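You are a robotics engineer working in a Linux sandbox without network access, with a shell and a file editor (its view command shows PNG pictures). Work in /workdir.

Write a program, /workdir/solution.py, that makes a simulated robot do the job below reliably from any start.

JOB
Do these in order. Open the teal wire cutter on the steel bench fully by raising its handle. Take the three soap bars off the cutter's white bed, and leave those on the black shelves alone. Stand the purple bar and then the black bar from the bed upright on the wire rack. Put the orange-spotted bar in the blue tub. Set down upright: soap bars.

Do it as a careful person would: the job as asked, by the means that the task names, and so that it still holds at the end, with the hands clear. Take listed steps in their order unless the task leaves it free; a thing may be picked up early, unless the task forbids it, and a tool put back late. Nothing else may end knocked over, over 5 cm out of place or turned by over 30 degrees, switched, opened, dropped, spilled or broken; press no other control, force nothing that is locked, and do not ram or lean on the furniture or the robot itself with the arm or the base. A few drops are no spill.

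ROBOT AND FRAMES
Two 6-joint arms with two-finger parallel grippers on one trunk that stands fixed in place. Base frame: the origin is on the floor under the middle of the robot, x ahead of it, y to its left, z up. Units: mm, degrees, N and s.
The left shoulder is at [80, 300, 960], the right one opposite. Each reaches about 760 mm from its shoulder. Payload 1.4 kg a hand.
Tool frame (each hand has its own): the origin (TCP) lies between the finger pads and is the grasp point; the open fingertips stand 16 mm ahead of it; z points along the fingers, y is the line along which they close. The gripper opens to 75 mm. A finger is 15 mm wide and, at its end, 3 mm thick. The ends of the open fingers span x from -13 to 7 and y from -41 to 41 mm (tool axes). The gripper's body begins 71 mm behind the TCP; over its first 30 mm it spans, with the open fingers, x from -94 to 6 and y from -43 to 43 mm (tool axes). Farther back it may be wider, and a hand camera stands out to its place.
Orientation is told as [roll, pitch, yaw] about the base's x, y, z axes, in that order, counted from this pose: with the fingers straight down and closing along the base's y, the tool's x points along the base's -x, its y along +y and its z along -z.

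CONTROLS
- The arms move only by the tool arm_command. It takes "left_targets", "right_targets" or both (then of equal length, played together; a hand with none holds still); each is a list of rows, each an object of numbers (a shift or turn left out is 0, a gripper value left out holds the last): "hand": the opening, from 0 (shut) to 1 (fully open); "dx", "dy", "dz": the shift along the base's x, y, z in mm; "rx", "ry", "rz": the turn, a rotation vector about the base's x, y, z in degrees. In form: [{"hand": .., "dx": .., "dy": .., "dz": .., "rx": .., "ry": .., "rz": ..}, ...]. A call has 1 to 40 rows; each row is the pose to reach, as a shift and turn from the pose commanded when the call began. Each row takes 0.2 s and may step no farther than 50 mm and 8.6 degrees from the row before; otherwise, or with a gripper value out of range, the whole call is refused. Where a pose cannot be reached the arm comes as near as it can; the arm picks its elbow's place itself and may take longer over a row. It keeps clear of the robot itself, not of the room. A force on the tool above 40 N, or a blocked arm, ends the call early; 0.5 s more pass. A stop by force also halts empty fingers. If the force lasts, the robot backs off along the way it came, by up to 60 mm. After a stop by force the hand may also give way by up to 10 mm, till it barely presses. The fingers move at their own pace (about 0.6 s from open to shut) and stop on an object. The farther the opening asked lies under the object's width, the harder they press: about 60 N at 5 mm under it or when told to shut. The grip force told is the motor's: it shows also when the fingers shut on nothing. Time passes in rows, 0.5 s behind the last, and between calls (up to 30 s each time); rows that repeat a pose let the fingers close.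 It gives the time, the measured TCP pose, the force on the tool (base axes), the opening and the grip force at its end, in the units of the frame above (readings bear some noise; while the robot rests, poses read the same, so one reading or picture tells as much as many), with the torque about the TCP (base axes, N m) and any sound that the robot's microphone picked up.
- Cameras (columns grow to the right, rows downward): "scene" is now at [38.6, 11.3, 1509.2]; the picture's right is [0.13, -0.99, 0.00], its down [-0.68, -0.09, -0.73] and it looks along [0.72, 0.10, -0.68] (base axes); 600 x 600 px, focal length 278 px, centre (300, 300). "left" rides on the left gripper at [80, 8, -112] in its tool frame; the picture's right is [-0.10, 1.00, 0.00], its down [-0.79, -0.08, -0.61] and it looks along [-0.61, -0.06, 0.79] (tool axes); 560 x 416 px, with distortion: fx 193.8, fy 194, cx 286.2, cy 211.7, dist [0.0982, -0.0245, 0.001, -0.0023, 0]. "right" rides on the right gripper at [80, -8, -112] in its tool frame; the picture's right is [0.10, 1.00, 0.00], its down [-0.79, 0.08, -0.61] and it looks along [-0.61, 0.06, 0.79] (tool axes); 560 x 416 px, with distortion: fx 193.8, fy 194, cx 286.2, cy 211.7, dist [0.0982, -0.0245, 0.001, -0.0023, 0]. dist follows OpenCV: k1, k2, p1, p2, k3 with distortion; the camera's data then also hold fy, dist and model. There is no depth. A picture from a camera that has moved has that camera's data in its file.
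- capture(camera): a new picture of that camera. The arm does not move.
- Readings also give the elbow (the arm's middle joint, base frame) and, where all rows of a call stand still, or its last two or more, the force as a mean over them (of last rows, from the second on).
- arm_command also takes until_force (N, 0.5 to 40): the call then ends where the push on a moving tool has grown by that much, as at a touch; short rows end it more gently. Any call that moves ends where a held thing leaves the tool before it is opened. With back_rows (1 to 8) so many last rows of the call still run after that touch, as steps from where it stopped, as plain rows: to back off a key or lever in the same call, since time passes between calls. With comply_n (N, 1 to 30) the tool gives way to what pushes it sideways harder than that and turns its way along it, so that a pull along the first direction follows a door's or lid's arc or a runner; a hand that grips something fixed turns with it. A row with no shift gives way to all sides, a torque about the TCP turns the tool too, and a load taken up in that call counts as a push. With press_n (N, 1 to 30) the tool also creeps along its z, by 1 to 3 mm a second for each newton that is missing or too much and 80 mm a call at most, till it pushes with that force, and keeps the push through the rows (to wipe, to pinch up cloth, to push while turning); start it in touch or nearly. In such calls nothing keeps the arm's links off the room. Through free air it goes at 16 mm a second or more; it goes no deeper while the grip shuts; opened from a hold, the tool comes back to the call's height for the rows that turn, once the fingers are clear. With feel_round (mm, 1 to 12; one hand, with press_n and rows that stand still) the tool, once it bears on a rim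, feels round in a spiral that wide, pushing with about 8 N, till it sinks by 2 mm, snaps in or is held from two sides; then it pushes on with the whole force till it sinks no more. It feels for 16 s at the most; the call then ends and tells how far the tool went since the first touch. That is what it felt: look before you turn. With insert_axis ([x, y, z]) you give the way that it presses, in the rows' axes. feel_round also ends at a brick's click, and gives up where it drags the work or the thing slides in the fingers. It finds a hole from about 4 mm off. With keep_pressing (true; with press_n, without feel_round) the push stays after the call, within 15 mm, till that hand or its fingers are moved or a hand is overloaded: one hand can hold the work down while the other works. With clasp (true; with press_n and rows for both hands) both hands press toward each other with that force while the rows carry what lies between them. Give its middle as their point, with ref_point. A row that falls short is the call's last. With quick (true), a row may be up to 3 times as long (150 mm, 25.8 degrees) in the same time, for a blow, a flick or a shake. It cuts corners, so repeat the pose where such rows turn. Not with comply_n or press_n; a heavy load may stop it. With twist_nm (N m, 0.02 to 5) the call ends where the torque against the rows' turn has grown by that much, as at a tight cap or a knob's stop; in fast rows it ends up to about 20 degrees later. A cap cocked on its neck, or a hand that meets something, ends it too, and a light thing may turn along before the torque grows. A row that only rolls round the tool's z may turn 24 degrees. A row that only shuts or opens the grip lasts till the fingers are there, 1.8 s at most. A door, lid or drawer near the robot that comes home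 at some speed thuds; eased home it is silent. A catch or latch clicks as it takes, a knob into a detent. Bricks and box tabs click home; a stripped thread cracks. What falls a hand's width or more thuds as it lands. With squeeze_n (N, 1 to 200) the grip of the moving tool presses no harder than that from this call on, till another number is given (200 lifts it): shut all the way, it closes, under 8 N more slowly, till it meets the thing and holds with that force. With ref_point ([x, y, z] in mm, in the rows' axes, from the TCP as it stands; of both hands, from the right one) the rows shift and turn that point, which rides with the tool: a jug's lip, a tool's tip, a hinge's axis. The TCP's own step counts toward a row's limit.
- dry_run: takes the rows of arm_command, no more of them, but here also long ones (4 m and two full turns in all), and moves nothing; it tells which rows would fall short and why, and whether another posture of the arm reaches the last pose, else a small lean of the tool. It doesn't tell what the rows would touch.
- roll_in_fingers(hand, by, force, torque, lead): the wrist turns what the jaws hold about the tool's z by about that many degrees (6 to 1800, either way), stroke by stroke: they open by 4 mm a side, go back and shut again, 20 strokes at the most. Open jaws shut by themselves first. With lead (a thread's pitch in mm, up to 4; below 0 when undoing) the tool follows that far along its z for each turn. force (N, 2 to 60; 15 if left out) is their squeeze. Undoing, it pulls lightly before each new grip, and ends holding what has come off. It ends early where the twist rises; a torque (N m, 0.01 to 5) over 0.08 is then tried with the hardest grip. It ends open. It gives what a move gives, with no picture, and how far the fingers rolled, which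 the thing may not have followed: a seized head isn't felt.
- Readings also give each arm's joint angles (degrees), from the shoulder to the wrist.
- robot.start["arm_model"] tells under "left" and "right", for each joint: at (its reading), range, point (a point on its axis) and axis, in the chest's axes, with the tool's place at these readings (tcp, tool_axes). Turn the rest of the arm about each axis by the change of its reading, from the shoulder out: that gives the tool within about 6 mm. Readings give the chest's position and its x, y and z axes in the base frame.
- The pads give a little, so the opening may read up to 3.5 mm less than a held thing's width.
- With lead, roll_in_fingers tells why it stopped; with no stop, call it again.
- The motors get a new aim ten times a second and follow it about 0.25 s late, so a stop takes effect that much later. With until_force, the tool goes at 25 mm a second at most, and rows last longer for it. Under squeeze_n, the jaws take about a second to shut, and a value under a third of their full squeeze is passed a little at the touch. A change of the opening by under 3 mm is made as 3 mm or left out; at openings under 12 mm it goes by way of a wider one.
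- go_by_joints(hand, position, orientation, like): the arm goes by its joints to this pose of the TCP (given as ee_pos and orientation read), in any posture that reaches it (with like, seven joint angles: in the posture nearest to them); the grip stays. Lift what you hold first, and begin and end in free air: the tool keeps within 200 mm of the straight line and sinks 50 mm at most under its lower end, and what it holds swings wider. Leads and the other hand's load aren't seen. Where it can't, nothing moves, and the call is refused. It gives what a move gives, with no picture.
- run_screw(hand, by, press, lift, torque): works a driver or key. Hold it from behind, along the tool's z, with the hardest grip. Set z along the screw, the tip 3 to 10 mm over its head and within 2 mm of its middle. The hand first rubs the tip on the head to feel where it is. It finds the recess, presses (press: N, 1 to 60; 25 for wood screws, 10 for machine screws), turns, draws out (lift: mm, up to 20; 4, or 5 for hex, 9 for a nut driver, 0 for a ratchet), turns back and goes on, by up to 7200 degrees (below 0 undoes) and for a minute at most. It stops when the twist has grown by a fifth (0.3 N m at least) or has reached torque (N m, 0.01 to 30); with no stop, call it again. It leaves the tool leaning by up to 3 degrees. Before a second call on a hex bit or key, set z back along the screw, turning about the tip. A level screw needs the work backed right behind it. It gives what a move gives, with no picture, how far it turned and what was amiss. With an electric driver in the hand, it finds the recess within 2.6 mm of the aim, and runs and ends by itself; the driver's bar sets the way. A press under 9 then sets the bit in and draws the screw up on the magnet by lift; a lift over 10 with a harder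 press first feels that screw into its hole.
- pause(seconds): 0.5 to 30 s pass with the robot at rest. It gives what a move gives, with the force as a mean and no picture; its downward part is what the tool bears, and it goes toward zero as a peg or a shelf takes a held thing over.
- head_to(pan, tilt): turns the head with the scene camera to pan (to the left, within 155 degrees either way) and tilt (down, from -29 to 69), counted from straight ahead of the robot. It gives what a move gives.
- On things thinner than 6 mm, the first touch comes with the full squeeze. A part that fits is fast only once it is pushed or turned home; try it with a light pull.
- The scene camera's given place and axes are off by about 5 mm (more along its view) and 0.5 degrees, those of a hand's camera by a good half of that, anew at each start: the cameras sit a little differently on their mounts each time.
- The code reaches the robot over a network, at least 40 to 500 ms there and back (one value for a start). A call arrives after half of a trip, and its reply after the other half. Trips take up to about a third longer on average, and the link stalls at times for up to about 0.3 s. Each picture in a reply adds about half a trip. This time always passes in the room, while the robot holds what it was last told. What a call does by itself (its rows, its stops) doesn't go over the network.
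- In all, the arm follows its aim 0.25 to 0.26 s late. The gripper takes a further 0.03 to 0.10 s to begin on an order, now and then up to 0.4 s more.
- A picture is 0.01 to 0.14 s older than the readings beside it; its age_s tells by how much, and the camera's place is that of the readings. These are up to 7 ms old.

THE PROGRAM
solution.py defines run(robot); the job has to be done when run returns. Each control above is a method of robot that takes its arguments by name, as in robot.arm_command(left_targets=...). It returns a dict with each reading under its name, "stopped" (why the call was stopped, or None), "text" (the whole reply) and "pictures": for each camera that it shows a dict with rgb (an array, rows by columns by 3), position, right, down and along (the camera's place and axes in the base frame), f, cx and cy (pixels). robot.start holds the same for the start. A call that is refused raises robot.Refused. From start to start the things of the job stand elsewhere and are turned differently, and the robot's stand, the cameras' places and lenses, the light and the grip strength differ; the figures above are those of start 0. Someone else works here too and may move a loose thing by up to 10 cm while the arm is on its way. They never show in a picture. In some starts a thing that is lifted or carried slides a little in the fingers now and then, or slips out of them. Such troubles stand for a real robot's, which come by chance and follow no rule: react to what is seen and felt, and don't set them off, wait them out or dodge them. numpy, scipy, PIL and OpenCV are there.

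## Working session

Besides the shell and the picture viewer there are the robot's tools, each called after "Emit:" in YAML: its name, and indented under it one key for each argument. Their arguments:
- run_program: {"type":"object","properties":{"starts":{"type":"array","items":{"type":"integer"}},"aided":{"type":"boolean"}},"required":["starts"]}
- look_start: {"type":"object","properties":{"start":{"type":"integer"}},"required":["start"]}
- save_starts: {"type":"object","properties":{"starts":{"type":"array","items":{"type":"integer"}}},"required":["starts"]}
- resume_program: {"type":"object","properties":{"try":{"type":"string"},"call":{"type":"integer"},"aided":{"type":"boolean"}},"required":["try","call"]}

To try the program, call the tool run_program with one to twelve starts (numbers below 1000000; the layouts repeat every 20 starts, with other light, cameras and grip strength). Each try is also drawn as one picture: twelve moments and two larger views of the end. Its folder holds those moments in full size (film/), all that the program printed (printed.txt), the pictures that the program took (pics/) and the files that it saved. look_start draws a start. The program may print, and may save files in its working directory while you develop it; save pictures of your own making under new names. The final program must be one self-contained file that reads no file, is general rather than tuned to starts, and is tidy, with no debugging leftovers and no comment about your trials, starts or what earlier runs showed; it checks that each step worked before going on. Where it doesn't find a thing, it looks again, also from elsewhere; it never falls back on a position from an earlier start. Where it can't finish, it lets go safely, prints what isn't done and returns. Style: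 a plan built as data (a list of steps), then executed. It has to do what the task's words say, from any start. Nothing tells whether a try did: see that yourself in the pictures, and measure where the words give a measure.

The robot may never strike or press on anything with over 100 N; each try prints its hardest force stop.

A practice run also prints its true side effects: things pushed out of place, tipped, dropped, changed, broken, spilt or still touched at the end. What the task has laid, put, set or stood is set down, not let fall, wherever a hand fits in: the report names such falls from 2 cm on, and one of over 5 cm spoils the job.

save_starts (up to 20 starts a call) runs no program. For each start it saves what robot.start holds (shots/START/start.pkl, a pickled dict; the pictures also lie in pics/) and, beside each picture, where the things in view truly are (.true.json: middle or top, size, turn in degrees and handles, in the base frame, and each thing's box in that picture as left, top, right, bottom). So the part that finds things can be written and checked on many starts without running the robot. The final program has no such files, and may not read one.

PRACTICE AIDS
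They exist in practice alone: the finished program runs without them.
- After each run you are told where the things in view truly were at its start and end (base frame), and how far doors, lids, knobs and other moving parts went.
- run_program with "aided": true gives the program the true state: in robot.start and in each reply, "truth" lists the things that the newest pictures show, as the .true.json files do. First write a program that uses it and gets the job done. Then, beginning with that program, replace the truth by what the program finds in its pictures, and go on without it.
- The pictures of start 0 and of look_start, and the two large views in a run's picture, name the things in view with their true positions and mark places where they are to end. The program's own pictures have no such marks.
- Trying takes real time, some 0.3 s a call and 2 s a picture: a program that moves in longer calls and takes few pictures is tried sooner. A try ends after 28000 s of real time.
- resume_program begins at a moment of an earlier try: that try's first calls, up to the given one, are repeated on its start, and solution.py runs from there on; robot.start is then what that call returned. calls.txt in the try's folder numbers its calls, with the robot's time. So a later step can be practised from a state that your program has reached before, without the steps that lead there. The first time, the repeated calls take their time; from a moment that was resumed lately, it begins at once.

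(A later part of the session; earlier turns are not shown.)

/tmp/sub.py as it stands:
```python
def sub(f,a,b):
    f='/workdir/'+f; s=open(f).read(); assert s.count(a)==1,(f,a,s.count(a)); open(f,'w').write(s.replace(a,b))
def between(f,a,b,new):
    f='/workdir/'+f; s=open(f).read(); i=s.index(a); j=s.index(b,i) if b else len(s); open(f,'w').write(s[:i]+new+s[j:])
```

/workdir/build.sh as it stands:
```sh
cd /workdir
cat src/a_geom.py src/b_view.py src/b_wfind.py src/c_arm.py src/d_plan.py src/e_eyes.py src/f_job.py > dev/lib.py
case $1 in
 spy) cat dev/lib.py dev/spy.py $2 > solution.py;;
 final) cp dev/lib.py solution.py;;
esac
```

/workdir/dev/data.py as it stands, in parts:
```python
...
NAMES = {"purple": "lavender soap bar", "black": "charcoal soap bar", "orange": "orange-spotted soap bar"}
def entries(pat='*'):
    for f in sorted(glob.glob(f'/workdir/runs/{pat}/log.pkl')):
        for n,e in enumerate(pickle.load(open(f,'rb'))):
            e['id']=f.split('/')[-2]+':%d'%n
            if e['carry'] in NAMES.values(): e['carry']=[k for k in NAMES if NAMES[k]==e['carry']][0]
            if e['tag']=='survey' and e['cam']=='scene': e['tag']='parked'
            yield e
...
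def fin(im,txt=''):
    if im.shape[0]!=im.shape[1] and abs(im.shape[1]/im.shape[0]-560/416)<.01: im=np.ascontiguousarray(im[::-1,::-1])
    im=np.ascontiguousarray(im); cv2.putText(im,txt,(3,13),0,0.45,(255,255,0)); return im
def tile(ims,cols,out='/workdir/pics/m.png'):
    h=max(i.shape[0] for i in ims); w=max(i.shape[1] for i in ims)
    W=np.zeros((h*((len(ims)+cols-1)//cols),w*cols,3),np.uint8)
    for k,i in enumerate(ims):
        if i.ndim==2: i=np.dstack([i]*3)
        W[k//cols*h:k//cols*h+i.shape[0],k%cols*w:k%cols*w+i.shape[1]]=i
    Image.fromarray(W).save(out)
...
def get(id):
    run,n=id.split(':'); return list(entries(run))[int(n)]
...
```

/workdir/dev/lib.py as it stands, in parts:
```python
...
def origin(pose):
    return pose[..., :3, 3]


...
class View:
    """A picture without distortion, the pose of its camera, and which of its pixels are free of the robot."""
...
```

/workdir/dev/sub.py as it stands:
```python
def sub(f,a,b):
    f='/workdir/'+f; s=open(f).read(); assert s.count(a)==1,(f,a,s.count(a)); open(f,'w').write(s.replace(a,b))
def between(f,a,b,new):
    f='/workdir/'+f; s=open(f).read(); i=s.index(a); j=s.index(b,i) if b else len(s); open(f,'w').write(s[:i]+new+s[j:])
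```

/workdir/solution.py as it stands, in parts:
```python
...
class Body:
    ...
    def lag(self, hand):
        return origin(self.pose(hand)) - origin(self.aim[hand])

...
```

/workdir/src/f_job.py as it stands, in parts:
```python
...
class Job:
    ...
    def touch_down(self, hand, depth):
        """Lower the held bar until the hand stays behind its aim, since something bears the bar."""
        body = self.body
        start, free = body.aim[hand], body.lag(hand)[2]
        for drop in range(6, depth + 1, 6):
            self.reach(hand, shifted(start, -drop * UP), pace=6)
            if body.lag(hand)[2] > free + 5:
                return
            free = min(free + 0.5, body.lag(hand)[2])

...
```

```bash
cd /workdir/dev && sed -n 40,80p data.py && cat > w15.py <<'E'
from data import *
for pat in sys.argv[1:]:
  for e in entries(pat):
    if e['carry'] or e['tag']=='set_down':
        c=e['carry']; h=e['cam']
        if h=='scene': continue
        t=[(k,e['T'][n]) for k,n in NAMES.items() if k==c or not c]
        rd=e['reading']
        print(e['id'],e['tag'],h,c,[(k[0],v['centre'],v['foot_top_z'][0],v['yaw'],v['tilt']) for k,v in t if c or v['centre'][2]<960],rd[h+'_ee_pos'],rd[h+'_wrist_force'],origin(e['aim'][h]))
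E
OMP_NUM_THREADS=1 python w15.py 016_start48 016_start42
```

```text
        if i.ndim==2: i=np.dstack([i]*3)
        W[k//cols*h:k//cols*h+i.shape[0],k%cols*w:k%cols*w+i.shape[1]]=i
    Image.fromarray(W).save(out)
def shot(s,cam='scene'): return pickle.load(open(f'/workdir/shots/{s}/start.pkl','rb'))['pictures'][cam]

def get(id):
    run,n=id.split(':'); return list(entries(run))[int(n)]
def crop(im,v,p,k,w=400,h=300):
    c=(v.project(np.array([p],float))[0]*k).astype(int); im=cv2.copyMakeBorder(im,900,900,900,900,0); return im[c[1]+900-h//2:c[1]+900+h//2,c[0]+900-w//2:c[0]+900+w//2]
START=pickle.load(open('/workdir/shots/0/start.pkl','rb'))
def replay(e,E=None):
    """Eyes in the state in which this picture was taken"""
    class R:
        start=START
        def capture(s,camera): return dict(pictures={camera:e['pic']})
    r=R(); body=Body(r); body.reading=e['reading']; b=Bench(); b.cutter=e['cutter']; b.angle=e['angle']; b.bars=dict(e['bars']); b.places=dict(e['places'])
    for h in HANDS: body.arms[h].offsets=e['offsets'][h]
    body.aim=dict(e['aim']); body.hold=e['hold'] and Hold(*e['hold'])
    eyes=Eyes(r,body,b); eyes.mounting=e['mounting']; eyes.last_seen=dict(e['last_seen']); return eyes
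def true_bar(e,c):
    t=e['T'][NAMES[c]]; b=true_bench(e); return e['cutter']@np.linalg.inv(b.cutter)@bar_pose(*t['centre'][:2],t['foot_top_z'][0],t['yaw']+90)
016_start48:7 lift_out right purple [('p', [605.0, 46.0, 1025.0], 983.0, 92.0, 0)] [607.8, 48.9, 1052.8] [-7.7, -6.2, -5.0] [ 607.    39.2 1036.1]
016_start48:9 confirm_spot right purple [('p', [591.0, -254.0, 1023.0], 981.0, 153.0, 0)] [595.7, -246.9, 1042.4] [7.0, -2.3, 1.4] [ 583.2 -250.9 1029. ]
016_start48:10 set_down right purple [('p', [588.0, -253.0, 962.0], 920.0, 153.0, 1)] [592.1, -243.8, 980.3] [-0.1, -0.8, 1.1] [ 580.5 -248.6  966.3]
016_start48:11 set_down right None [('p', [584.0, -253.0, 953.0], 912.0, 154.0, 0)] [585.9, -243.4, 1035.3] [-9.5, 2.9, -4.6] [ 580.5 -248.6 1026.3]
016_start48:18 lift_out left black [('b', [607.0, 157.0, 1021.0], 978.0, 91.0, 1)] [608.5, 157.1, 1028.7] [-0.9, 0.5, -4.1] [ 605.9  147.8 1024.4]
016_start48:20 confirm_spot left black [('b', [496.0, -193.0, 1019.0], 977.0, 20.0, 1)] [495.8, -198.3, 1031.7] [-8.1, 7.3, -4.5] [ 491.1 -205.3 1022.5]
016_start48:21 set_down left black [('b', [496.0, -196.0, 962.0], 920.0, 20.0, 1)] [495.6, -200.4, 975.4] [2.2, -1.0, -0.4] [ 491.1 -206.4  966.4]
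016_start48:22 set_down left None [('p', [584.0, -253.0, 953.0], 912.0, 154.0, 0), ('b', [492.0, -193.0, 953.0], 912.0, 20.0, 0)] [495.5, -201.4, 1029.7] [-7.7, 6.4, -2.8] [ 491.1 -206.4 1020.4]
016_start48:28 lift_out left orange [('o', [603.0, 302.0, 1022.0], 980.0, 90.0, 0)] [605.2, 303.0, 1023.6] [-8.0, -0.3, -4.8] [ 605.9  292.  1021.7]
016_start48:30 confirm_spot left orange [('o', [500.0, 513.0, 1062.0], 1020.0, 151.0, 0)] [500.3, 516.3, 1063.0] [-10.0, -2.8, -7.4] [ 504.3  508.1 1059.1]
016_start48:31 set_down left orange [('o', [501.0, 523.0, 936.0], 894.0, 151.0, 1)] [500.8, 526.2, 936.7] [4.9, -0.2, 6.5] [504.  514.5 927.3]
016_start48:32 set_down left None [('p', [584.0, -253.0, 953.0], 912.0, 154.0, 0), ('b', [492.0, -193.0, 953.0], 912.0, 20.0, 0), ('o', [498.0, 522.0, 936.0], 894.0, 151.0, 0)] [497.4, 524.8, 1059.5] [-5.6, -2.8, -4.2] [ 504.   514.5 1057.3]
016_start42:6 lift_out right purple [('p', [656.0, -205.0, 1018.0], 976.0, 88.0, 1)] [660.3, -208.5, 1011.3] [-6.7, -1.2, -3.7] [ 664.8 -201.6 1024. ]
016_start42:8 confirm_spot right purple [('p', [549.0, -362.0, 1009.0], 967.0, 102.0, 0)] [552.1, -361.3, 1003.3] [0.4, 1.2, -0.7] [ 560.9 -365.8 1016.1]
016_start42:9 set_down right purple [('p', [554.0, -369.0, 954.0], 911.0, 103.0, 1)] [557.7, -368.0, 947.4] [1.1, 0.2, 2.0] [ 561.1 -364.6  950.7]
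016_start42:10 set_down right None [('p', [552.0, -368.0, 953.0], 912.0, 103.0, 0)] [555.7, -366.7, 1005.6] [-1.7, 0.1, -2.8] [ 561.1 -364.6 1016.7]
016_start42:14 lift_out right black [('b', [656.0, -92.0, 1023.0], 981.0, 95.0, 0)] [661.6, -97.5, 1013.9] [-6.0, -2.1, -3.3] [ 665.2  -92.9 1025.2]
016_start42:16 confirm_spot right black [('b', [566.0, -479.0, 1015.0], 973.0, 101.0, 0)] [570.7, -476.0, 1009.3] [-5.5, 2.3, -1.5] [ 584.9 -479.  1018. ]
016_start42:17 set_down right black [('b', [573.0, -486.0, 954.0], 912.0, 102.0, 1)] [577.8, -484.3, 947.0] [1.5, -1.3, 2.1] [ 585.7 -480.2  950.5]
016_start42:18 set_down right None [('p', [552.0, -368.0, 953.0], 912.0, 103.0, 0), ('b', [571.0, -485.0, 953.0], 912.0, 102.0, 0)] [576.9, -483.6, 1002.6] [-1.0, 0.2, -2.7] [ 585.7 -480.2 1016.5]
016_start42:24 lift_out left orange [('o', [655.0, 54.0, 1026.0], 984.0, 92.0, 0)] [662.2, 57.0, 1033.9] [-9.6, 5.1, -4.4] [ 663.8   54.6 1046.9]
016_start42:26 confirm_spot left orange [('o', [552.0, 266.0, 1062.0], 1020.0, 137.0, 2)] [556.0, 267.8, 1072.0] [0.2, 0.6, -1.1] [ 555.7  267.7 1077.6]
016_start42:27 set_down left orange [('o', [542.0, 264.0, 940.0], 897.0, 134.0, 2)] [545.6, 263.3, 948.7] [1.4, -0.5, 2.2] [543.5 265.  952.3]
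016_start42:28 set_down left None [('p', [552.0, -368.0, 953.0], 912.0, 103.0, 0), ('b', [571.0, -485.0, 953.0], 912.0, 102.0, 0), ('o', [536.0, 267.0, 936.0], 894.0, 131.0, 0)] [542.7, 264.8, 1069.4] [2.7, -1.7, 1.6] [ 543.5  265.  1076.3]
```

```bash
cd /workdir/dev && python - <<'E'
from sub import *
sub('src/f_job.py',"if body.lag(hand)[2] > free + 5:","if body.lag(hand)[2] > free + 7.5:")
E
cd .. && sh build.sh spy && grep -n "free + 7.5" solution.py
```

```text
1751:            if body.lag(hand)[2] > free + 7.5:
```

Emit:
run_program:
  starts: [53,54,55,56,57,58,59,60]
  aided: true

```text
start 53: the program ran to its end; ended at 233 s after 107 calls; force stops 0; side effects: none; picture: runs/017_start53/film.png
truly, at the start (base frame, mm): soap cutter handle middle [634.0, 150.0, 1054.0], turned to 50.0 degrees (shut 0.0, open 74.0); lavender soap bar middle [555.0, -6.0, 965.0], turned 88.0 degrees; wire drying rack top [447.0, -212.0, 912.0], turned -101.0 degrees; charcoal soap bar middle [555.0, 106.0, 965.0], turned 92.0 degrees; orange-spotted soap bar middle [555.0, 250.0, 965.0], turned 90.0 degrees; scrap tub middle [450.0, 460.0, 930.0], turned 90.0 degrees; alcohol spray bottle trigger middle [430.0, -559.0, 1070.0], turned to -0.0 degrees (shut 0.0, open 20.0); alcohol spray bottle middle [430.0, -590.0, 1002.0], turned -90.0 degrees; seventh wire peg middle [528.0, 184.0, 1104.0], turned to -0.0 degrees (shut 0.0, open 360.0); sixth wire peg middle [528.0, 155.0, 1104.0], turned to 0.0 degrees (shut 0.0, open 360.0); fifth wire peg middle [528.0, 127.0, 1104.0], turned to 0.0 degrees (shut 0.0, open 360.0); fourth wire peg middle [528.0, 98.0, 1104.0], turned to -0.0 degrees (shut 0.0, open 360.0); wire soap cutter middle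 [524.0, 150.0, 922.0], turned 90.0 degrees; third wire peg middle [528.0, 70.0, 1104.0], turned to -0.0 degrees (shut 0.0, open 360.0); sponge middle [550.0, -430.0, 906.0]; wire drying rack middle [447.0, -212.0, 901.0], turned -101.0 degrees
truly, at the end (base frame, mm): soap cutter handle middle [709.0, 150.0, 1039.0], turned to 86.0 degrees (shut 0.0, open 74.0); lavender soap bar middle [432.0, -251.0, 953.0], turned 49.0 degrees; wire drying rack top [448.0, -212.0, 912.0], turned -101.0 degrees; charcoal soap bar middle [449.0, -147.0, 953.0], turned 62.0 degrees; orange-spotted soap bar middle [450.0, 473.0, 936.0], turned 150.0 degrees; scrap tub middle [450.0, 460.0, 930.0], turned 90.0 degrees; alcohol spray bottle trigger middle [430.0, -559.0, 1070.0], turned to -0.0 degrees (shut 0.0, open 20.0); alcohol spray bottle middle [430.0, -590.0, 1002.0], turned -90.0 degrees; soap crumb middle [426.0, 481.0, 896.0], turned -73.0 degrees; soap crumb middle [468.0, 434.0, 896.0], turned -113.0 degrees; soap crumb middle [480.0, 463.0, 896.0], turned -33.0 degrees
truly, parts that move: soap cutter handle turns from 0 (shut) to 74 (open) degrees: 50 at the start, 50 to 86 on the way, 86 at the end; alcohol spray bottle trigger turns from 0 (shut) to 20 (open) degrees: -0 at the start, -0 to -0 on the way, -0 at the end; seventh wire peg turns from 0 (shut) to 360 (open) degrees: -0 at the start, -0 to -0 on the way, -0 at the end; sixth wire peg turns from 0 (shut) to 360 (open) degrees: 0 at the start, 0 to 0 on the way, 0 at the end; fifth wire peg turns from 0 (shut) to 360 (open) degrees: 0 at the start, 0 to 0 on the way, 0 at the end; fourth wire peg turns from 0 (shut) to 360 (open) degrees: -0 at the start, -0 to -0 on the way, -0 at the end; third wire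 peg turns from 0 (shut) to 360 (open) degrees: -0 at the start, -0 to -0 on the way, -0 at the end; second wire peg turns from 0 (shut) to 360 (open) degrees: -0 at the start, -0 to -0 on the way, -0 at the end
  survey 0 purple [26. -0.] -2
  survey 3 purple [25.  1.] 2
  ahead 4 purple [10.  4.] 2
  ahead 5 purple [7. 2.] 2
the right hand takes the purple bar to the rack
  down 24 lag -2,-1,-1,3,9 foot 22 tilt 1 off [-9. -2.] price 1 tilt 0
the left hand takes the black bar to the rack
  down 24 lag -5,-5,-3,-2,4 foot 22 tilt 0 off [-12.   3.] price 0 tilt 0
the left hand takes the orange bar to the tub
  down 42 lag -2,-3,0,1,-3,-1,5,10 foot 4 tilt 0 off [-1.  2.] price 14 tilt 0

start 54: the program ran to its end; ended at 272 s after 119 calls; force stops 0; side effects: none; picture: runs/017_start54/film.png
truly, at the start (base frame, mm): soap cutter handle middle [634.0, 50.0, 1054.0], turned to 50.0 degrees (shut 0.0, open 74.0); lavender soap bar middle [555.0, -106.0, 965.0], turned 88.0 degrees; wire drying rack top [461.0, -305.0, 912.0], turned -139.0 degrees; charcoal soap bar middle [555.0, 6.0, 965.0], turned 92.0 degrees; orange-spotted soap bar middle [555.0, 150.0, 965.0], turned 90.0 degrees; scrap tub middle [450.0, 360.0, 930.0], turned 90.0 degrees; soap crumb middle [468.0, 334.0, 896.0], turned -113.0 degrees; soap crumb middle [480.0, 363.0, 896.0], turned -33.0 degrees; eleventh wire peg middle [528.0, 198.0, 1104.0], turned to -0.0 degrees (shut 0.0, open 360.0); tenth wire peg middle [528.0, 170.0, 1104.0], turned to -0.0 degrees (shut 0.0, open 360.0); alcohol spray bottle trigger middle [430.0, -659.0, 1070.0], turned to -0.0 degrees (shut 0.0, open 20.0); ninth wire peg middle [528.0, 141.0, 1104.0], turned to 0.0 degrees (shut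 0.0, open 360.0); wire drying rack middle [461.0, -305.0, 901.0], turned -139.0 degrees; eighth wire peg middle [528.0, 113.0, 1104.0], turned to -0.0 degrees (shut 0.0, open 360.0); alcohol spray bottle middle [430.0, -690.0, 1002.0], turned -90.0 degrees; seventh wire peg middle [528.0, 84.0, 1104.0], turned to -0.0 degrees (shut 0.0, open 360.0)
truly, at the end (base frame, mm): soap cutter handle middle [709.0, 50.0, 1039.0], turned to 86.0 degrees (shut 0.0, open 74.0); lavender soap bar middle [497.0, -263.0, 953.0], turned 39.0 degrees; wire drying rack top [463.0, -306.0, 912.0], turned -139.0 degrees; charcoal soap bar middle [415.0, -347.0, 953.0], turned 40.0 degrees; orange-spotted soap bar middle [445.0, 368.0, 936.0], turned 149.0 degrees; scrap tub middle [450.0, 360.0, 930.0], turned 90.0 degrees; alcohol spray bottle trigger middle [430.0, -659.0, 1070.0], turned to -0.0 degrees (shut 0.0, open 20.0); alcohol spray bottle middle [430.0, -690.0, 1002.0], turned -90.0 degrees; soap crumb middle [426.0, 381.0, 896.0], turned -73.0 degrees; wire drying rack middle [463.0, -306.0, 901.0], turned -139.0 degrees; soap crumb middle [480.0, 363.0, 896.0], turned -33.0 degrees
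truly, parts that move: soap cutter handle turns from 0 (shut) to 74 (open) degrees: 50 at the start, 50 to 86 on the way, 86 at the end; eleventh wire peg turns from 0 (shut) to 360 (open) degrees: -0 at the start, -0 to -0 on the way, 0 at the end; tenth wire peg turns from 0 (shut) to 360 (open) degrees: -0 at the start, -0 to -0 on the way, 0 at the end; alcohol spray bottle trigger turns from 0 (shut) to 20 (open) degrees: -0 at the start, -0 to -0 on the way, -0 at the end; ninth wire peg turns from 0 (shut) to 360 (open) degrees: 0 at the start, 0 to 0 on the way, 0 at the end; eighth wire peg turns from 0 (shut) to 360 (open) degrees: -0 at the start, -0 to -0 on the way, 0 at the end; seventh wire peg turns from 0 (shut) to 360 (open) degrees: -0 at the start, -0 to -0 on the way, 0 at the end; sixth wire peg turns from 0 (shut) to 360 (open) degrees: 0 at the start, 0 to 0 on the way, 0 at the end
open the cutter: the fingers did not close on the handle
  survey 3 angle 51.7 true 51.7
the right hand takes the purple bar to the rack
  down 30 lag 1,-1,-1,-0,6,11 foot 22 tilt 2 off [-8.  3.] price 0 tilt 0
  slid [ 7.  0. -4.] [0. 6. 0.] true tilt 1
the right hand takes the black bar to the rack
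  down 30 lag -1,-1,-1,-0,5,11 foot 20 tilt 7 off [-1. -2.] price 0 tilt 0
the left hand takes the orange bar to the tub
  down 36 lag 2,-2,-1,-0,-0,4,9 foot 4 tilt 0 off [-5. -2.] price 14 tilt 0

start 55: the program ran to its end; ended at 287 s after 121 calls; force stops 0; side effects: none; picture: runs/017_start55/film.png
truly, at the start (base frame, mm): soap cutter handle middle [684.0, 100.0, 1054.0], turned to 50.0 degrees (shut 0.0, open 74.0); lavender soap bar middle [605.0, -56.0, 965.0], turned 88.0 degrees; wire drying rack top [490.0, -301.0, 912.0], turned -156.0 degrees; charcoal soap bar middle [605.0, 56.0, 965.0], turned 92.0 degrees; orange-spotted soap bar middle [605.0, 200.0, 965.0], turned 90.0 degrees; scrap tub middle [500.0, 410.0, 930.0], turned 90.0 degrees; wire drying rack middle [490.0, -301.0, 901.0], turned -156.0 degrees; sponge middle [600.0, -480.0, 906.0]; eleventh wire peg middle [578.0, 248.0, 1104.0], turned to -0.0 degrees (shut 0.0, open 360.0); wire soap cutter middle [574.0, 100.0, 922.0], turned 90.0 degrees; eighth wire peg middle [578.0, 163.0, 1104.0], turned to -0.0 degrees (shut 0.0, open 360.0); alcohol spray bottle middle [480.0, -640.0, 1002.0], turned -90.0 degrees
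truly, at the end (base frame, mm): soap cutter handle middle [759.0, 100.0, 1039.0], turned to 86.0 degrees (shut 0.0, open 74.0); lavender soap bar middle [533.0, -278.0, 953.0], turned 38.0 degrees; wire drying rack top [491.0, -301.0, 912.0], turned -156.0 degrees; charcoal soap bar middle [421.0, -322.0, 953.0], turned 50.0 degrees; orange-spotted soap bar middle [494.0, 418.0, 936.0], turned 149.0 degrees; scrap tub middle [500.0, 410.0, 930.0], turned 90.0 degrees; alcohol spray bottle trigger middle [480.0, -609.0, 1070.0], turned to -0.0 degrees (shut 0.0, open 20.0); alcohol spray bottle middle [480.0, -640.0, 1002.0], turned -90.0 degrees
truly, parts that move: soap cutter handle turns from 0 (shut) to 74 (open) degrees: 50 at the start, 50 to 86 on the way, 86 at the end; eleventh wire peg turns from 0 (shut) to 360 (open) degrees: -0 at the start, -0 to -0 on the way, -0 at the end; eighth wire peg turns from 0 (shut) to 360 (open) degrees: -0 at the start, -0 to -0 on the way, -0 at the end; ninth wire peg turns from 0 (shut) to 360 (open) degrees: 0 at the start, 0 to 0 on the way, 0 at the end; tenth wire peg turns from 0 (shut) to 360 (open) degrees: -0 at the start, -0 to -0 on the way, -0 at the end; seventh wire peg turns from 0 (shut) to 360 (open) degrees: -0 at the start, -0 to -0 on the way, -0 at the end; sixth wire peg turns from 0 (shut) to 360 (open) degrees: 0 at the start, 0 to 0 on the way, 0 at the end; second wire peg turns from 0 (shut) to 360 (open) degrees: -0 at the start, -0 to -0 on the way, -0 at the end
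the right hand takes the purple bar to the rack
  slid [7. 0. 1.] [ 0.  0. -0.] true tilt 0
  down 30 lag -2,-1,-1,-1,3,9 foot 22 tilt 1 off [-11.  -3.] price 1 tilt 0
  slid [30. -0.  9.] [ 0. -3.  0.] true tilt 1
the right hand takes the black bar to the rack
  ahead 19 black NONE
  down 54 lag -3,-2,-2,-2,-2,-2,-3,-2,3,8 foot 22 tilt 1 off [-14.   0.] price 3 tilt 0
  look 21 black None
the left hand takes the orange bar to the tub
  slid [6. 1. 7.] [0. 7. 0.] true tilt 0
  ahead 32 orange [ 6. 15.] -0
  down 36 lag 2,1,1,1,1,6,12 foot 4 tilt 8 off [-6. -0.] price 16 tilt 0

start 56: the program ran to its end; ended at 309 s after 120 calls; force stops 0; side effects: none; picture: runs/017_start56/film.png
truly, at the start (base frame, mm): soap cutter handle middle [634.0, 150.0, 1054.0], turned to 50.0 degrees (shut 0.0, open 74.0); lavender soap bar middle [555.0, -6.0, 965.0], turned 88.0 degrees; wire drying rack top [548.0, -231.0, 912.0], turned -12.0 degrees; charcoal soap bar middle [555.0, 106.0, 965.0], turned 92.0 degrees; orange-spotted soap bar middle [555.0, 250.0, 965.0], turned 90.0 degrees; scrap tub middle [450.0, 460.0, 930.0], turned 90.0 degrees; alcohol spray bottle trigger middle [430.0, -559.0, 1070.0], turned to -0.0 degrees (shut 0.0, open 20.0); alcohol spray bottle middle [430.0, -590.0, 1002.0], turned -90.0 degrees; seventh wire peg middle [528.0, 184.0, 1104.0], turned to -0.0 degrees (shut 0.0, open 360.0); sixth wire peg middle [528.0, 155.0, 1104.0], turned to 0.0 degrees (shut 0.0, open 360.0); fifth wire peg middle [528.0, 127.0, 1104.0], turned to 0.0 degrees (shut 0.0, open 360.0); fourth wire peg middle [528.0, 98.0, 1104.0], turned to -0.0 degrees (shut 0.0, open 360.0); wire soap cutter middle [524.0, 150.0, 922.0], turned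 90.0 degrees; third wire peg middle [528.0, 70.0, 1104.0], turned to -0.0 degrees (shut 0.0, open 360.0); sponge middle [550.0, -430.0, 906.0]; second wire peg middle [528.0, 41.0, 1104.0], turned to -0.0 degrees (shut 0.0, open 360.0)
truly, at the end (base frame, mm): soap cutter handle middle [709.0, 150.0, 1039.0], turned to 86.0 degrees (shut 0.0, open 74.0); lavender soap bar middle [584.0, -245.0, 953.0], turned 153.0 degrees; charcoal soap bar middle [491.0, -221.0, 953.0], turned 137.0 degrees; orange-spotted soap bar middle [449.0, 471.0, 936.0], turned 150.0 degrees; scrap tub middle [450.0, 460.0, 930.0], turned 90.0 degrees; alcohol spray bottle middle [430.0, -590.0, 1002.0], turned -90.0 degrees; soap crumb middle [426.0, 481.0, 896.0], turned -73.0 degrees; soap crumb middle [468.0, 434.0, 896.0], turned -113.0 degrees; soap crumb middle [480.0, 463.0, 896.0], turned -33.0 degrees
truly, parts that move: soap cutter handle turns from 0 (shut) to 74 (open) degrees: 50 at the start, 50 to 86 on the way, 86 at the end; alcohol spray bottle trigger turns from 0 (shut) to 20 (open) degrees: -0 at the start, -0 to -0 on the way, -0 at the end; seventh wire peg turns from 0 (shut) to 360 (open) degrees: -0 at the start, -0 to -0 on the way, -0 at the end; sixth wire peg turns from 0 (shut) to 360 (open) degrees: 0 at the start, 0 to 0 on the way, 0 at the end; fifth wire peg turns from 0 (shut) to 360 (open) degrees: 0 at the start, 0 to 0 on the way, 0 at the end; fourth wire peg turns from 0 (shut) to 360 (open) degrees: -0 at the start, -0 to -0 on the way, -0 at the end; third wire peg turns from 0 (shut) to 360 (open) degrees: -0 at the start, -0 to -0 on the way, -0 at the end; second wire peg turns from 0 (shut) to 360 (open) degrees: -0 at the start, -0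 to -0 on the way, -0 at the end
  survey 0 purple [27. -0.] -2|black [22.  2.] -4
  survey 3 purple [26.  1.] 1
  ahead 4 purple [13. -0.] -3
the right hand takes the purple bar to the rack
  down 30 lag -4,-4,-3,-2,3,9 foot 22 tilt 2 off [-4. -8.] price 0 tilt 0
  look 13 black None
  slid [28.  0. 15.] [0. 1. 0.] true tilt 0
the right hand takes the black bar to the rack
  down 66 lag -2,-1,-2,-1,-1,-2,-1,-1,-1,-2,1,7 foot 22 tilt 3 off [-1. -5.] price 4 tilt 0
the left hand takes the orange bar to the tub
  down 36 lag -0,-2,1,1,1,3,9 foot 4 tilt 2 off [-3. -1.] price 14 tilt 0

start 57: the program ran to its end; ended at 309 s after 130 calls; force stops 0; side effects: charcoal tipped; charcoal on the floor; picture: runs/017_start57/film.png
truly, at the start (base frame, mm): soap cutter handle middle [734.0, 50.0, 1054.0], turned to 50.0 degrees (shut 0.0, open 74.0); lavender soap bar middle [655.0, -106.0, 965.0], turned 88.0 degrees; charcoal soap bar middle [655.0, 6.0, 965.0], turned 92.0 degrees; orange-spotted soap bar middle [655.0, 150.0, 965.0], turned 90.0 degrees; scrap tub middle [550.0, 360.0, 930.0], turned 90.0 degrees; wire drying rack middle [494.0, -355.0, 901.0], turned 95.0 degrees; sponge middle [650.0, -530.0, 906.0]; wire soap cutter middle [624.0, 50.0, 922.0], turned 90.0 degrees
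truly, at the end (base frame, mm): soap cutter handle middle [809.0, 50.0, 1039.0], turned to 86.0 degrees (shut 0.0, open 74.0); lavender soap bar middle [487.0, -296.0, 953.0], turned 94.0 degrees; wire drying rack top [493.0, -356.0, 912.0], turned 94.0 degrees; charcoal soap bar middle [152.0, -659.0, 14.0], turned -168.0 degrees; orange-spotted soap bar middle [538.0, 371.0, 936.0], turned 152.0 degrees; scrap tub middle [550.0, 360.0, 930.0], turned 90.0 degrees; alcohol spray bottle trigger middle [530.0, -659.0, 1070.0], turned to -0.0 degrees (shut 0.0, open 20.0)
truly, parts that move: soap cutter handle turns from 0 (shut) to 74 (open) degrees: 50 at the start, 50 to 86 on the way, 86 at the end; alcohol spray bottle trigger turns from 0 (shut) to 20 (open) degrees: -0 at the start, -0 to -0 on the way, -0 at the end; tenth wire peg turns from 0 (shut) to 360 (open) degrees: -0 at the start, -0 to -0 on the way, -0 at the end; eleventh wire peg turns from 0 (shut) to 360 (open) degrees: -0 at the start, -0 to -0 on the way, -0 at the end; ninth wire peg turns from 0 (shut) to 360 (open) degrees: 0 at the start, 0 to 0 on the way, 0 at the end; eighth wire peg turns from 0 (shut) to 360 (open) degrees: -0 at the start, -0 to -0 on the way, -0 at the end; seventh wire peg turns from 0 (shut) to 360 (open) degrees: -0 at the start, -0 to -0 on the way, -0 at the end; fourth wire peg turns from 0 (shut) to 360 (open) degrees: -0 at the start, -0 to -0 on the way, -0 at the end
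  survey 0 black [7. 1.] -1
  survey 3 angle 72.4 true 72.3
the right hand takes the purple bar to the rack
  down 30 lag -2,-2,-1,-2,3,9 foot 22 tilt 1 off [-2. -6.] price 0 tilt 0
  ahead 18 black [ 3. 15.] 0
  slid [39. -0. 17.] [0. 1. 0.] true tilt 32
the right hand takes the black bar to the rack
  ahead 23 black NONE
  down 24 lag 1,-0,-0,3,9 foot 16 tilt 35 off [-349. -247.] price 2 tilt 90
  survey 24 black [332. 365. 939.] tilt 90 believed z [0. 0. 1.]
  look 25 black black [332. 365. 939.] tilt 90 believed z [0. 0. 1.]
  survey 26 black [332. 364. 939.] tilt 90 believed z [0. 0. 1.]
  survey 28 black [332. 364. 939.] tilt 90 believed z [0. 0. 1.]
the left hand takes the orange bar to the tub
  ahead 35 orange [ 1. 12.] 0
  down 30 lag 1,0,-0,-0,2,8 foot 4 tilt 3 off [-11.   4.] price 17 tilt 0
  survey 36 black [335. 364. 938.] tilt 90 believed z [0. 0. 1.]

start 58: the program ran to its end; ended at 286 s after 122 calls; force stops 0; side effects: none; picture: runs/017_start58/film.png
truly, at the start (base frame, mm): soap cutter handle middle [634.0, -50.0, 1054.0], turned to 50.0 degrees (shut 0.0, open 74.0); lavender soap bar middle [555.0, -206.0, 965.0], turned 88.0 degrees; wire drying rack top [446.0, -441.0, 912.0], turned 169.0 degrees; charcoal soap bar middle [555.0, -94.0, 965.0], turned 92.0 degrees; orange-spotted soap bar middle [555.0, 50.0, 965.0], turned 90.0 degrees; scrap tub middle [450.0, 260.0, 930.0], turned 90.0 degrees; soap crumb middle [468.0, 234.0, 896.0], turned -113.0 degrees; soap crumb middle [480.0, 263.0, 896.0], turned -33.0 degrees; wire drying rack middle [446.0, -441.0, 901.0], turned 169.0 degrees; eleventh wire peg middle [528.0, 98.0, 1104.0], turned to -0.0 degrees (shut 0.0, open 360.0); tenth wire peg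 middle [528.0, 70.0, 1104.0], turned to -0.0 degrees (shut 0.0, open 360.0); ninth wire peg middle [528.0, 41.0, 1104.0], turned to 0.0 degrees (shut 0.0, open 360.0); alcohol spray bottle trigger middle [430.0, -759.0, 1070.0], turned to -0.0 degrees (shut 0.0, open 20.0); eighth wire peg middle [528.0, 13.0, 1104.0], turned to -0.0 degrees (shut 0.0, open 360.0); sponge middle [550.0, -630.0, 906.0]; alcohol spray bottle middle [430.0, -790.0, 1002.0], turned -90.0 degrees
truly, at the end (base frame, mm): soap cutter handle middle [709.0, -50.0, 1039.0], turned to 86.0 degrees (shut 0.0, open 74.0); lavender soap bar middle [412.0, -424.0, 953.0], turned 3.0 degrees; charcoal soap bar middle [504.0, -437.0, 953.0], turned 18.0 degrees; orange-spotted soap bar middle [433.0, 257.0, 937.0], turned 151.0 degrees; scrap tub middle [450.0, 260.0, 930.0], turned 90.0 degrees; wire drying rack middle [446.0, -441.0, 901.0], turned 169.0 degrees; alcohol spray bottle trigger middle [430.0, -759.0, 1070.0], turned to -0.0 degrees (shut 0.0, open 20.0); alcohol spray bottle middle [430.0, -790.0, 1002.0], turned -90.0 degrees; rubber stamp middle [480.0, 740.0, 926.0], turned 90.0 degrees
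truly, parts that move: soap cutter handle turns from 0 (shut) to 74 (open) degrees: 50 at the start, 50 to 86 on the way, 86 at the end; eleventh wire peg turns from 0 (shut) to 360 (open) degrees: -0 at the start, -0 to -0 on the way, -0 at the end; tenth wire peg turns from 0 (shut) to 360 (open) degrees: -0 at the start, -0 to -0 on the way, -0 at the end; ninth wire peg turns from 0 (shut) to 360 (open) degrees: 0 at the start, 0 to 0 on the way, 0 at the end; alcohol spray bottle trigger turns from 0 (shut) to 20 (open) degrees: -0 at the start, -0 to -0 on the way, -0 at the end; eighth wire peg turns from 0 (shut) to 360 (open) degrees: -0 at the start, -0 to -0 on the way, -0 at the end; seventh wire peg turns from 0 (shut) to 360 (open) degrees: -0 at the start, -0 to -0 on the way, -0 at the end; sixth wire peg turns from 0 (shut) to 360 (open) degrees: 0 at the start, 0 to 0 on the way, 0 at the end
  survey 0 orange [26.  3.] 1
the right hand takes the purple bar to the rack
  ahead 10 purple [-12.  -5.] 2
  down 24 lag -4,-4,-3,1,8 foot 22 tilt 2 off [5. 7.] price 1 tilt 0
the right hand takes the black bar to the rack
  ahead 18 black NONE
  down 36 lag -1,1,0,-0,1,6,12 foot 22 tilt 1 off [-1. 14.] price 2 tilt 0
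  look 20 black None
  look 22 orange None
  slid [ 3.  1. 10.] [0. 4. 0.] true tilt 1
the left hand takes the orange bar to the tub
  down 36 lag 1,1,-1,-3,-1,5,11 foot 7 tilt 6 off [-17.  -9.] price 20 tilt 3

start 59: the program ran to its end; ended at 284 s after 116 calls; force stops 0; side effects: none; picture: runs/017_start59/film.png
truly, at the start (base frame, mm): soap cutter handle middle [684.0, 50.0, 1054.0], turned to 50.0 degrees (shut 0.0, open 74.0); lavender soap bar middle [605.0, -106.0, 965.0], turned 88.0 degrees; wire drying rack top [601.0, -360.0, 912.0], turned -2.0 degrees; charcoal soap bar middle [605.0, 6.0, 965.0], turned 92.0 degrees; orange-spotted soap bar middle [605.0, 150.0, 965.0], turned 90.0 degrees; scrap tub middle [500.0, 360.0, 930.0], turned 90.0 degrees; wire drying rack middle [601.0, -360.0, 901.0], turned -2.0 degrees; sponge middle [600.0, -530.0, 906.0]; wire soap cutter middle [574.0, 50.0, 922.0], turned 90.0 degrees; alcohol spray bottle trigger middle [480.0, -659.0, 1070.0], turned to -0.0 degrees (shut 0.0, open 20.0); alcohol spray bottle middle [480.0, -690.0, 1002.0], turned -90.0 degrees
truly, at the end (base frame, mm): soap cutter handle middle [759.0, 50.0, 1039.0], turned to 86.0 degrees (shut 0.0, open 74.0); lavender soap bar middle [552.0, -350.0, 953.0], turned 28.0 degrees; charcoal soap bar middle [676.0, -357.0, 953.0], turned 41.0 degrees; orange-spotted soap bar middle [490.0, 369.0, 936.0], turned 150.0 degrees; scrap tub middle [500.0, 360.0, 930.0], turned 90.0 degrees; alcohol spray bottle trigger middle [480.0, -659.0, 1070.0], turned to -0.0 degrees (shut 0.0, open 20.0); alcohol spray bottle middle [480.0, -690.0, 1002.0], turned -90.0 degrees; soap crumb middle [475.0, 382.0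, 896.0], turned -73.0 degrees
truly, parts that move: soap cutter handle turns from 0 (shut) to 74 (open) degrees: 50 at the start, 50 to 86 on the way, 86 at the end; alcohol spray bottle trigger turns from 0 (shut) to 20 (open) degrees: -0 at the start, -0 to -0 on the way, -0 at the end; tenth wire peg turns from 0 (shut) to 360 (open) degrees: -0 at the start, -0 to -0 on the way, -0 at the end; eleventh wire peg turns from 0 (shut) to 360 (open) degrees: -0 at the start, -0 to -0 on the way, -0 at the end; ninth wire peg turns from 0 (shut) to 360 (open) degrees: 0 at the start, 0 to 0 on the way, 0 at the end; eighth wire peg turns from 0 (shut) to 360 (open) degrees: -0 at the start, -0 to -0 on the way, -0 at the end; seventh wire peg turns from 0 (shut) to 360 (open) degrees: -0 at the start, -0 to -0 on the way, -0 at the end; soap box flap turns from 0 (shut) to 135 (open) degrees: 135 at the start, 135 to 135 on the way, 135 at the end
  survey 0 black [22.  1.] -1
the right hand takes the purple bar to the rack
  down 30 lag -2,-1,-1,1,6,11 foot 22 tilt 2 off [-9.  5.] price 5 tilt 0
  look 12 black None
the right hand takes the black bar to the rack
  down 36 lag -3,0,-2,-2,-1,4,10 foot 22 tilt 2 off [-7.  3.] price 7 tilt 0
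the left hand takes the orange bar to the tub
  slid [ 4. -1. -9.] [ 0. -4.  0.] true tilt 1
  ahead 30 orange [-9. -6.] -1
  down 30 lag -2,-2,-1,-1,2,7 foot 4 tilt 3 off [-11.   2.] price 15 tilt 0

start 60: the program ran to its end; ended at 259 s after 108 calls; force stops 0; side effects: none; picture: runs/017_start60/film.png
truly, at the start (base frame, mm): soap cutter handle middle [684.0, 100.0, 1054.0], turned to 50.0 degrees (shut 0.0, open 74.0); lavender soap bar middle [623.0, -59.0, 965.0], turned -99.0 degrees; wire drying rack top [554.0, -253.0, 912.0], turned 93.0 degrees; charcoal soap bar middle [605.0, 56.0, 965.0], turned 92.0 degrees; orange-spotted soap bar middle [605.0, 200.0, 965.0], turned 90.0 degrees; scrap tub middle [500.0, 410.0, 930.0], turned 90.0 degrees; wire drying rack middle [554.0, -253.0, 901.0], turned 93.0 degrees; sponge middle [600.0, -480.0, 906.0]; eleventh wire peg middle [578.0, 248.0, 1104.0], turned to -0.0 degrees (shut 0.0, open 360.0); wire soap cutter middle [574.0, 100.0, 922.0], turned 90.0 degrees; eighth wire peg middle [578.0, 163.0, 1104.0], turned to -0.0 degrees (shut 0.0, open 360.0); alcohol spray bottle middle [480.0, -640.0, 1002.0], turned -90.0 degrees
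truly, at the end (base frame, mm): soap cutter handle middle [759.0, 100.0, 1039.0], turned to 86.0 degrees (shut 0.0, open 74.0); lavender soap bar middle [546.0, -209.0, 953.0], turned -88.0 degrees; wire drying rack top [550.0, -253.0, 912.0], turned 94.0 degrees; charcoal soap bar middle [558.0, -309.0, 953.0], turned 94.0 degrees; orange-spotted soap bar middle [499.0, 420.0, 936.0], turned 149.0 degrees; scrap tub middle [500.0, 410.0, 930.0], turned 90.0 degrees; alcohol spray bottle middle [480.0, -640.0, 1002.0], turned -90.0 degrees; soap crumb middle [476.0, 431.0, 896.0], turned -73.0 degrees
truly, parts that move: soap cutter handle turns from 0 (shut) to 74 (open) degrees: 50 at the start, 50 to 86 on the way, 86 at the end; eleventh wire peg turns from 0 (shut) to 360 (open) degrees: -0 at the start, -0 to -0 on the way, -0 at the end; eighth wire peg turns from 0 (shut) to 360 (open) degrees: -0 at the start, -0 to -0 on the way, -0 at the end; ninth wire peg turns from 0 (shut) to 360 (open) degrees: 0 at the start, 0 to 0 on the way, 0 at the end; tenth wire peg turns from 0 (shut) to 360 (open) degrees: -0 at the start, -0 to -0 on the way, -0 at the end; seventh wire peg turns from 0 (shut) to 360 (open) degrees: -0 at the start, -0 to -0 on the way, -0 at the end; sixth wire peg turns from 0 (shut) to 360 (open) degrees: 0 at the start, 0 to 0 on the way, 0 at the end; second wire peg turns from 0 (shut) to 360 (open) degrees: -0 at the start, -0 to -0 on the way, -0 at the end
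the right hand takes the purple bar to the rack
  down 30 lag 2,3,1,1,3,9 foot 21 tilt 2 off [-7.  1.] price 0 tilt 0
  slid [40. -0. 18.] [ 0. -1.  0.] true tilt 1
the right hand takes the black bar to the rack
  down 30 lag -1,-1,-0,0,6,13 foot 21 tilt 5 off [3. 1.] price 2 tilt 0
the left hand takes the orange bar to the tub
  down 30 lag -1,-1,1,-0,4,10 foot 4 tilt 4 off [-1.  1.] price 15 tilt 0
```

```bash
cd /workdir/dev && OMP_NUM_THREADS=1 python w15.py 017_start57 017_start55 017_start56 017_start60 | grep black | cut -c1-170; cat t_held5.py
```

```text
017_start57:19 lift_out right black [('b', [656.0, -1.0, 975.0], 923.0, 96.0, 32)] [668.5, 0.7, 1018.5] [-12.2, -7.1, -4.7] [ 655.9   19.  1022.4]
017_start57:21 confirm_spot right black [('b', [489.0, -428.0, 1027.0], 974.0, 100.0, 36)] [502.2, -423.3, 1066.3] [2.6, -1.5, 1.0] [ 491.9 -411.5 1057.9]
017_start57:22 set_down right black [('b', [494.0, -416.0, 958.0], 906.0, 99.0, 35)] [507.6, -411.0, 997.3] [0.0, -0.9, 3.4] [ 491.7 -412.   998.4]
017_start55:15 lift_out right black [('b', [607.0, 58.0, 1024.0], 982.0, 93.0, 1)] [607.5, 60.0, 1037.3] [-10.1, -8.2, -4.9] [ 616.8   59.  1024.5]
017_start55:17 confirm_spot right black [('b', [426.0, -319.0, 1030.0], 988.0, 51.0, 1)] [423.8, -318.9, 1039.1] [0.4, 0.2, -5.0] [ 449.  -317.9 1047.2]
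017_start55:18 set_down right black [('b', [426.0, -321.0, 954.0], 912.0, 50.0, 1)] [423.9, -320.5, 961.3] [-1.5, 0.5, 4.2] [ 448.2 -317.9  957.4]
017_start56:17 lift_out right black [('b', [558.0, 106.0, 1024.0], 983.0, 92.0, 0)] [555.2, 107.6, 1037.8] [-7.4, -7.2, -4.1] [ 555.1  105.9 1024.1]
017_start56:19 confirm_spot right black [('b', [484.0, -218.0, 1041.0], 998.0, 136.0, 2)] [480.8, -221.9, 1053.9] [3.9, 1.1, 0.8] [ 487.1 -225.1 1048.8]
017_start56:20 set_down right black [('b', [493.0, -222.0, 955.0], 912.0, 138.0, 3)] [488.6, -225.8, 967.0] [-0.2, 0.1, 3.2] [ 486.8 -222.9  946.1]
017_start60:15 lift_out right black [('b', [607.0, 54.0, 979.0], 937.0, 94.0, 1)] [611.9, 53.1, 1026.1] [-10.2, -9.3, -4.9] [ 604.5   56.  1025. ]
017_start60:17 confirm_spot right black [('b', [555.0, -315.0, 1024.0], 980.0, 93.0, 3)] [558.3, -315.3, 1067.2] [0.9, 0.9, 1.6] [ 549.5 -312.1 1062. ]
017_start60:18 set_down right black [('b', [560.0, -310.0, 956.0], 911.0, 94.0, 5)] [562.9, -307.9, 998.3] [-0.3, -0.2, 2.2] [ 550.7 -311.6  994.5]
from data import *
from multiprocessing import Pool
def episode(L):
    ref,rest=L[0],L[1:]; c=rest[0]['carry']; h=rest[0]['cam']; eyes=replay(ref); eyes.bar_ahead(h,c); held=rest[0]['hold'][2]; out=[]
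    for e in rest:
        u=View(e['pic']); tool=read_pose(e,h); u.hide_gripper(tool,e['reading'][h+'_grip_width']); t0=time.time()
        s=eyes.marbling.find(u,tool,c,held); out.append((e['id'][2:].replace('_start','_'),c,s.worth,np.r_[(origin(s.pose)-origin(held))@held[:3,:3],turn_between(held,s.pose)[1]],time.time()-t0))
    return out
A=[]; last=None
for e in entries(sys.argv[1]):
    if not e.get('hold'):
        cur=None
        if e['cam']!='scene': last=e
    elif e['cam']==e['hold'][0] and not (e['id'].startswith('012_start29') and int(e['id'].split(':')[1])>23) and e['tag'] in ('lift_out','confirm_spot'):
        if cur is None: cur=[last]; A.append(cur)
        cur.append(e)
R=sum(Pool(2).map(episode,A),[]); R.sort(key=lambda r:norm(r[3]))
for id,c,w,d,t in R[-14:]: print(id,c[0],'%.2f'%w,d.round().astype(int),end=' | ')
print(len(R),np.median([r[3] for r in R],0),np.std([r[3] for r in R[:-10]],0),np.sort([100*r[2] for r in R])[:8],R[0][4])
```

```bash
cd /workdir/dev && cat > w16.py <<'E'
from data import *
ims=[]
for a in sys.argv[1:]:
    e=get(a); v=View(e['pic']); im=np.clip(v.rgb*1.3,0,255).astype(np.uint8)[40:340,130:450]
    ims.append(fin(cv2.resize(im[::-1,::-1],None,fx=1.25,fy=1.25,interpolation=cv2.INTER_CUBIC),a))
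tile(ims,3)
E
OMP_NUM_THREADS=1 python w16.py 017_start57:18 017_start57:19 017_start57:21 017_start55:14 017_start55:15 017_start55:17 017_start60:14 017_start60:15 017_start60:17
```

```text
(no output)
```

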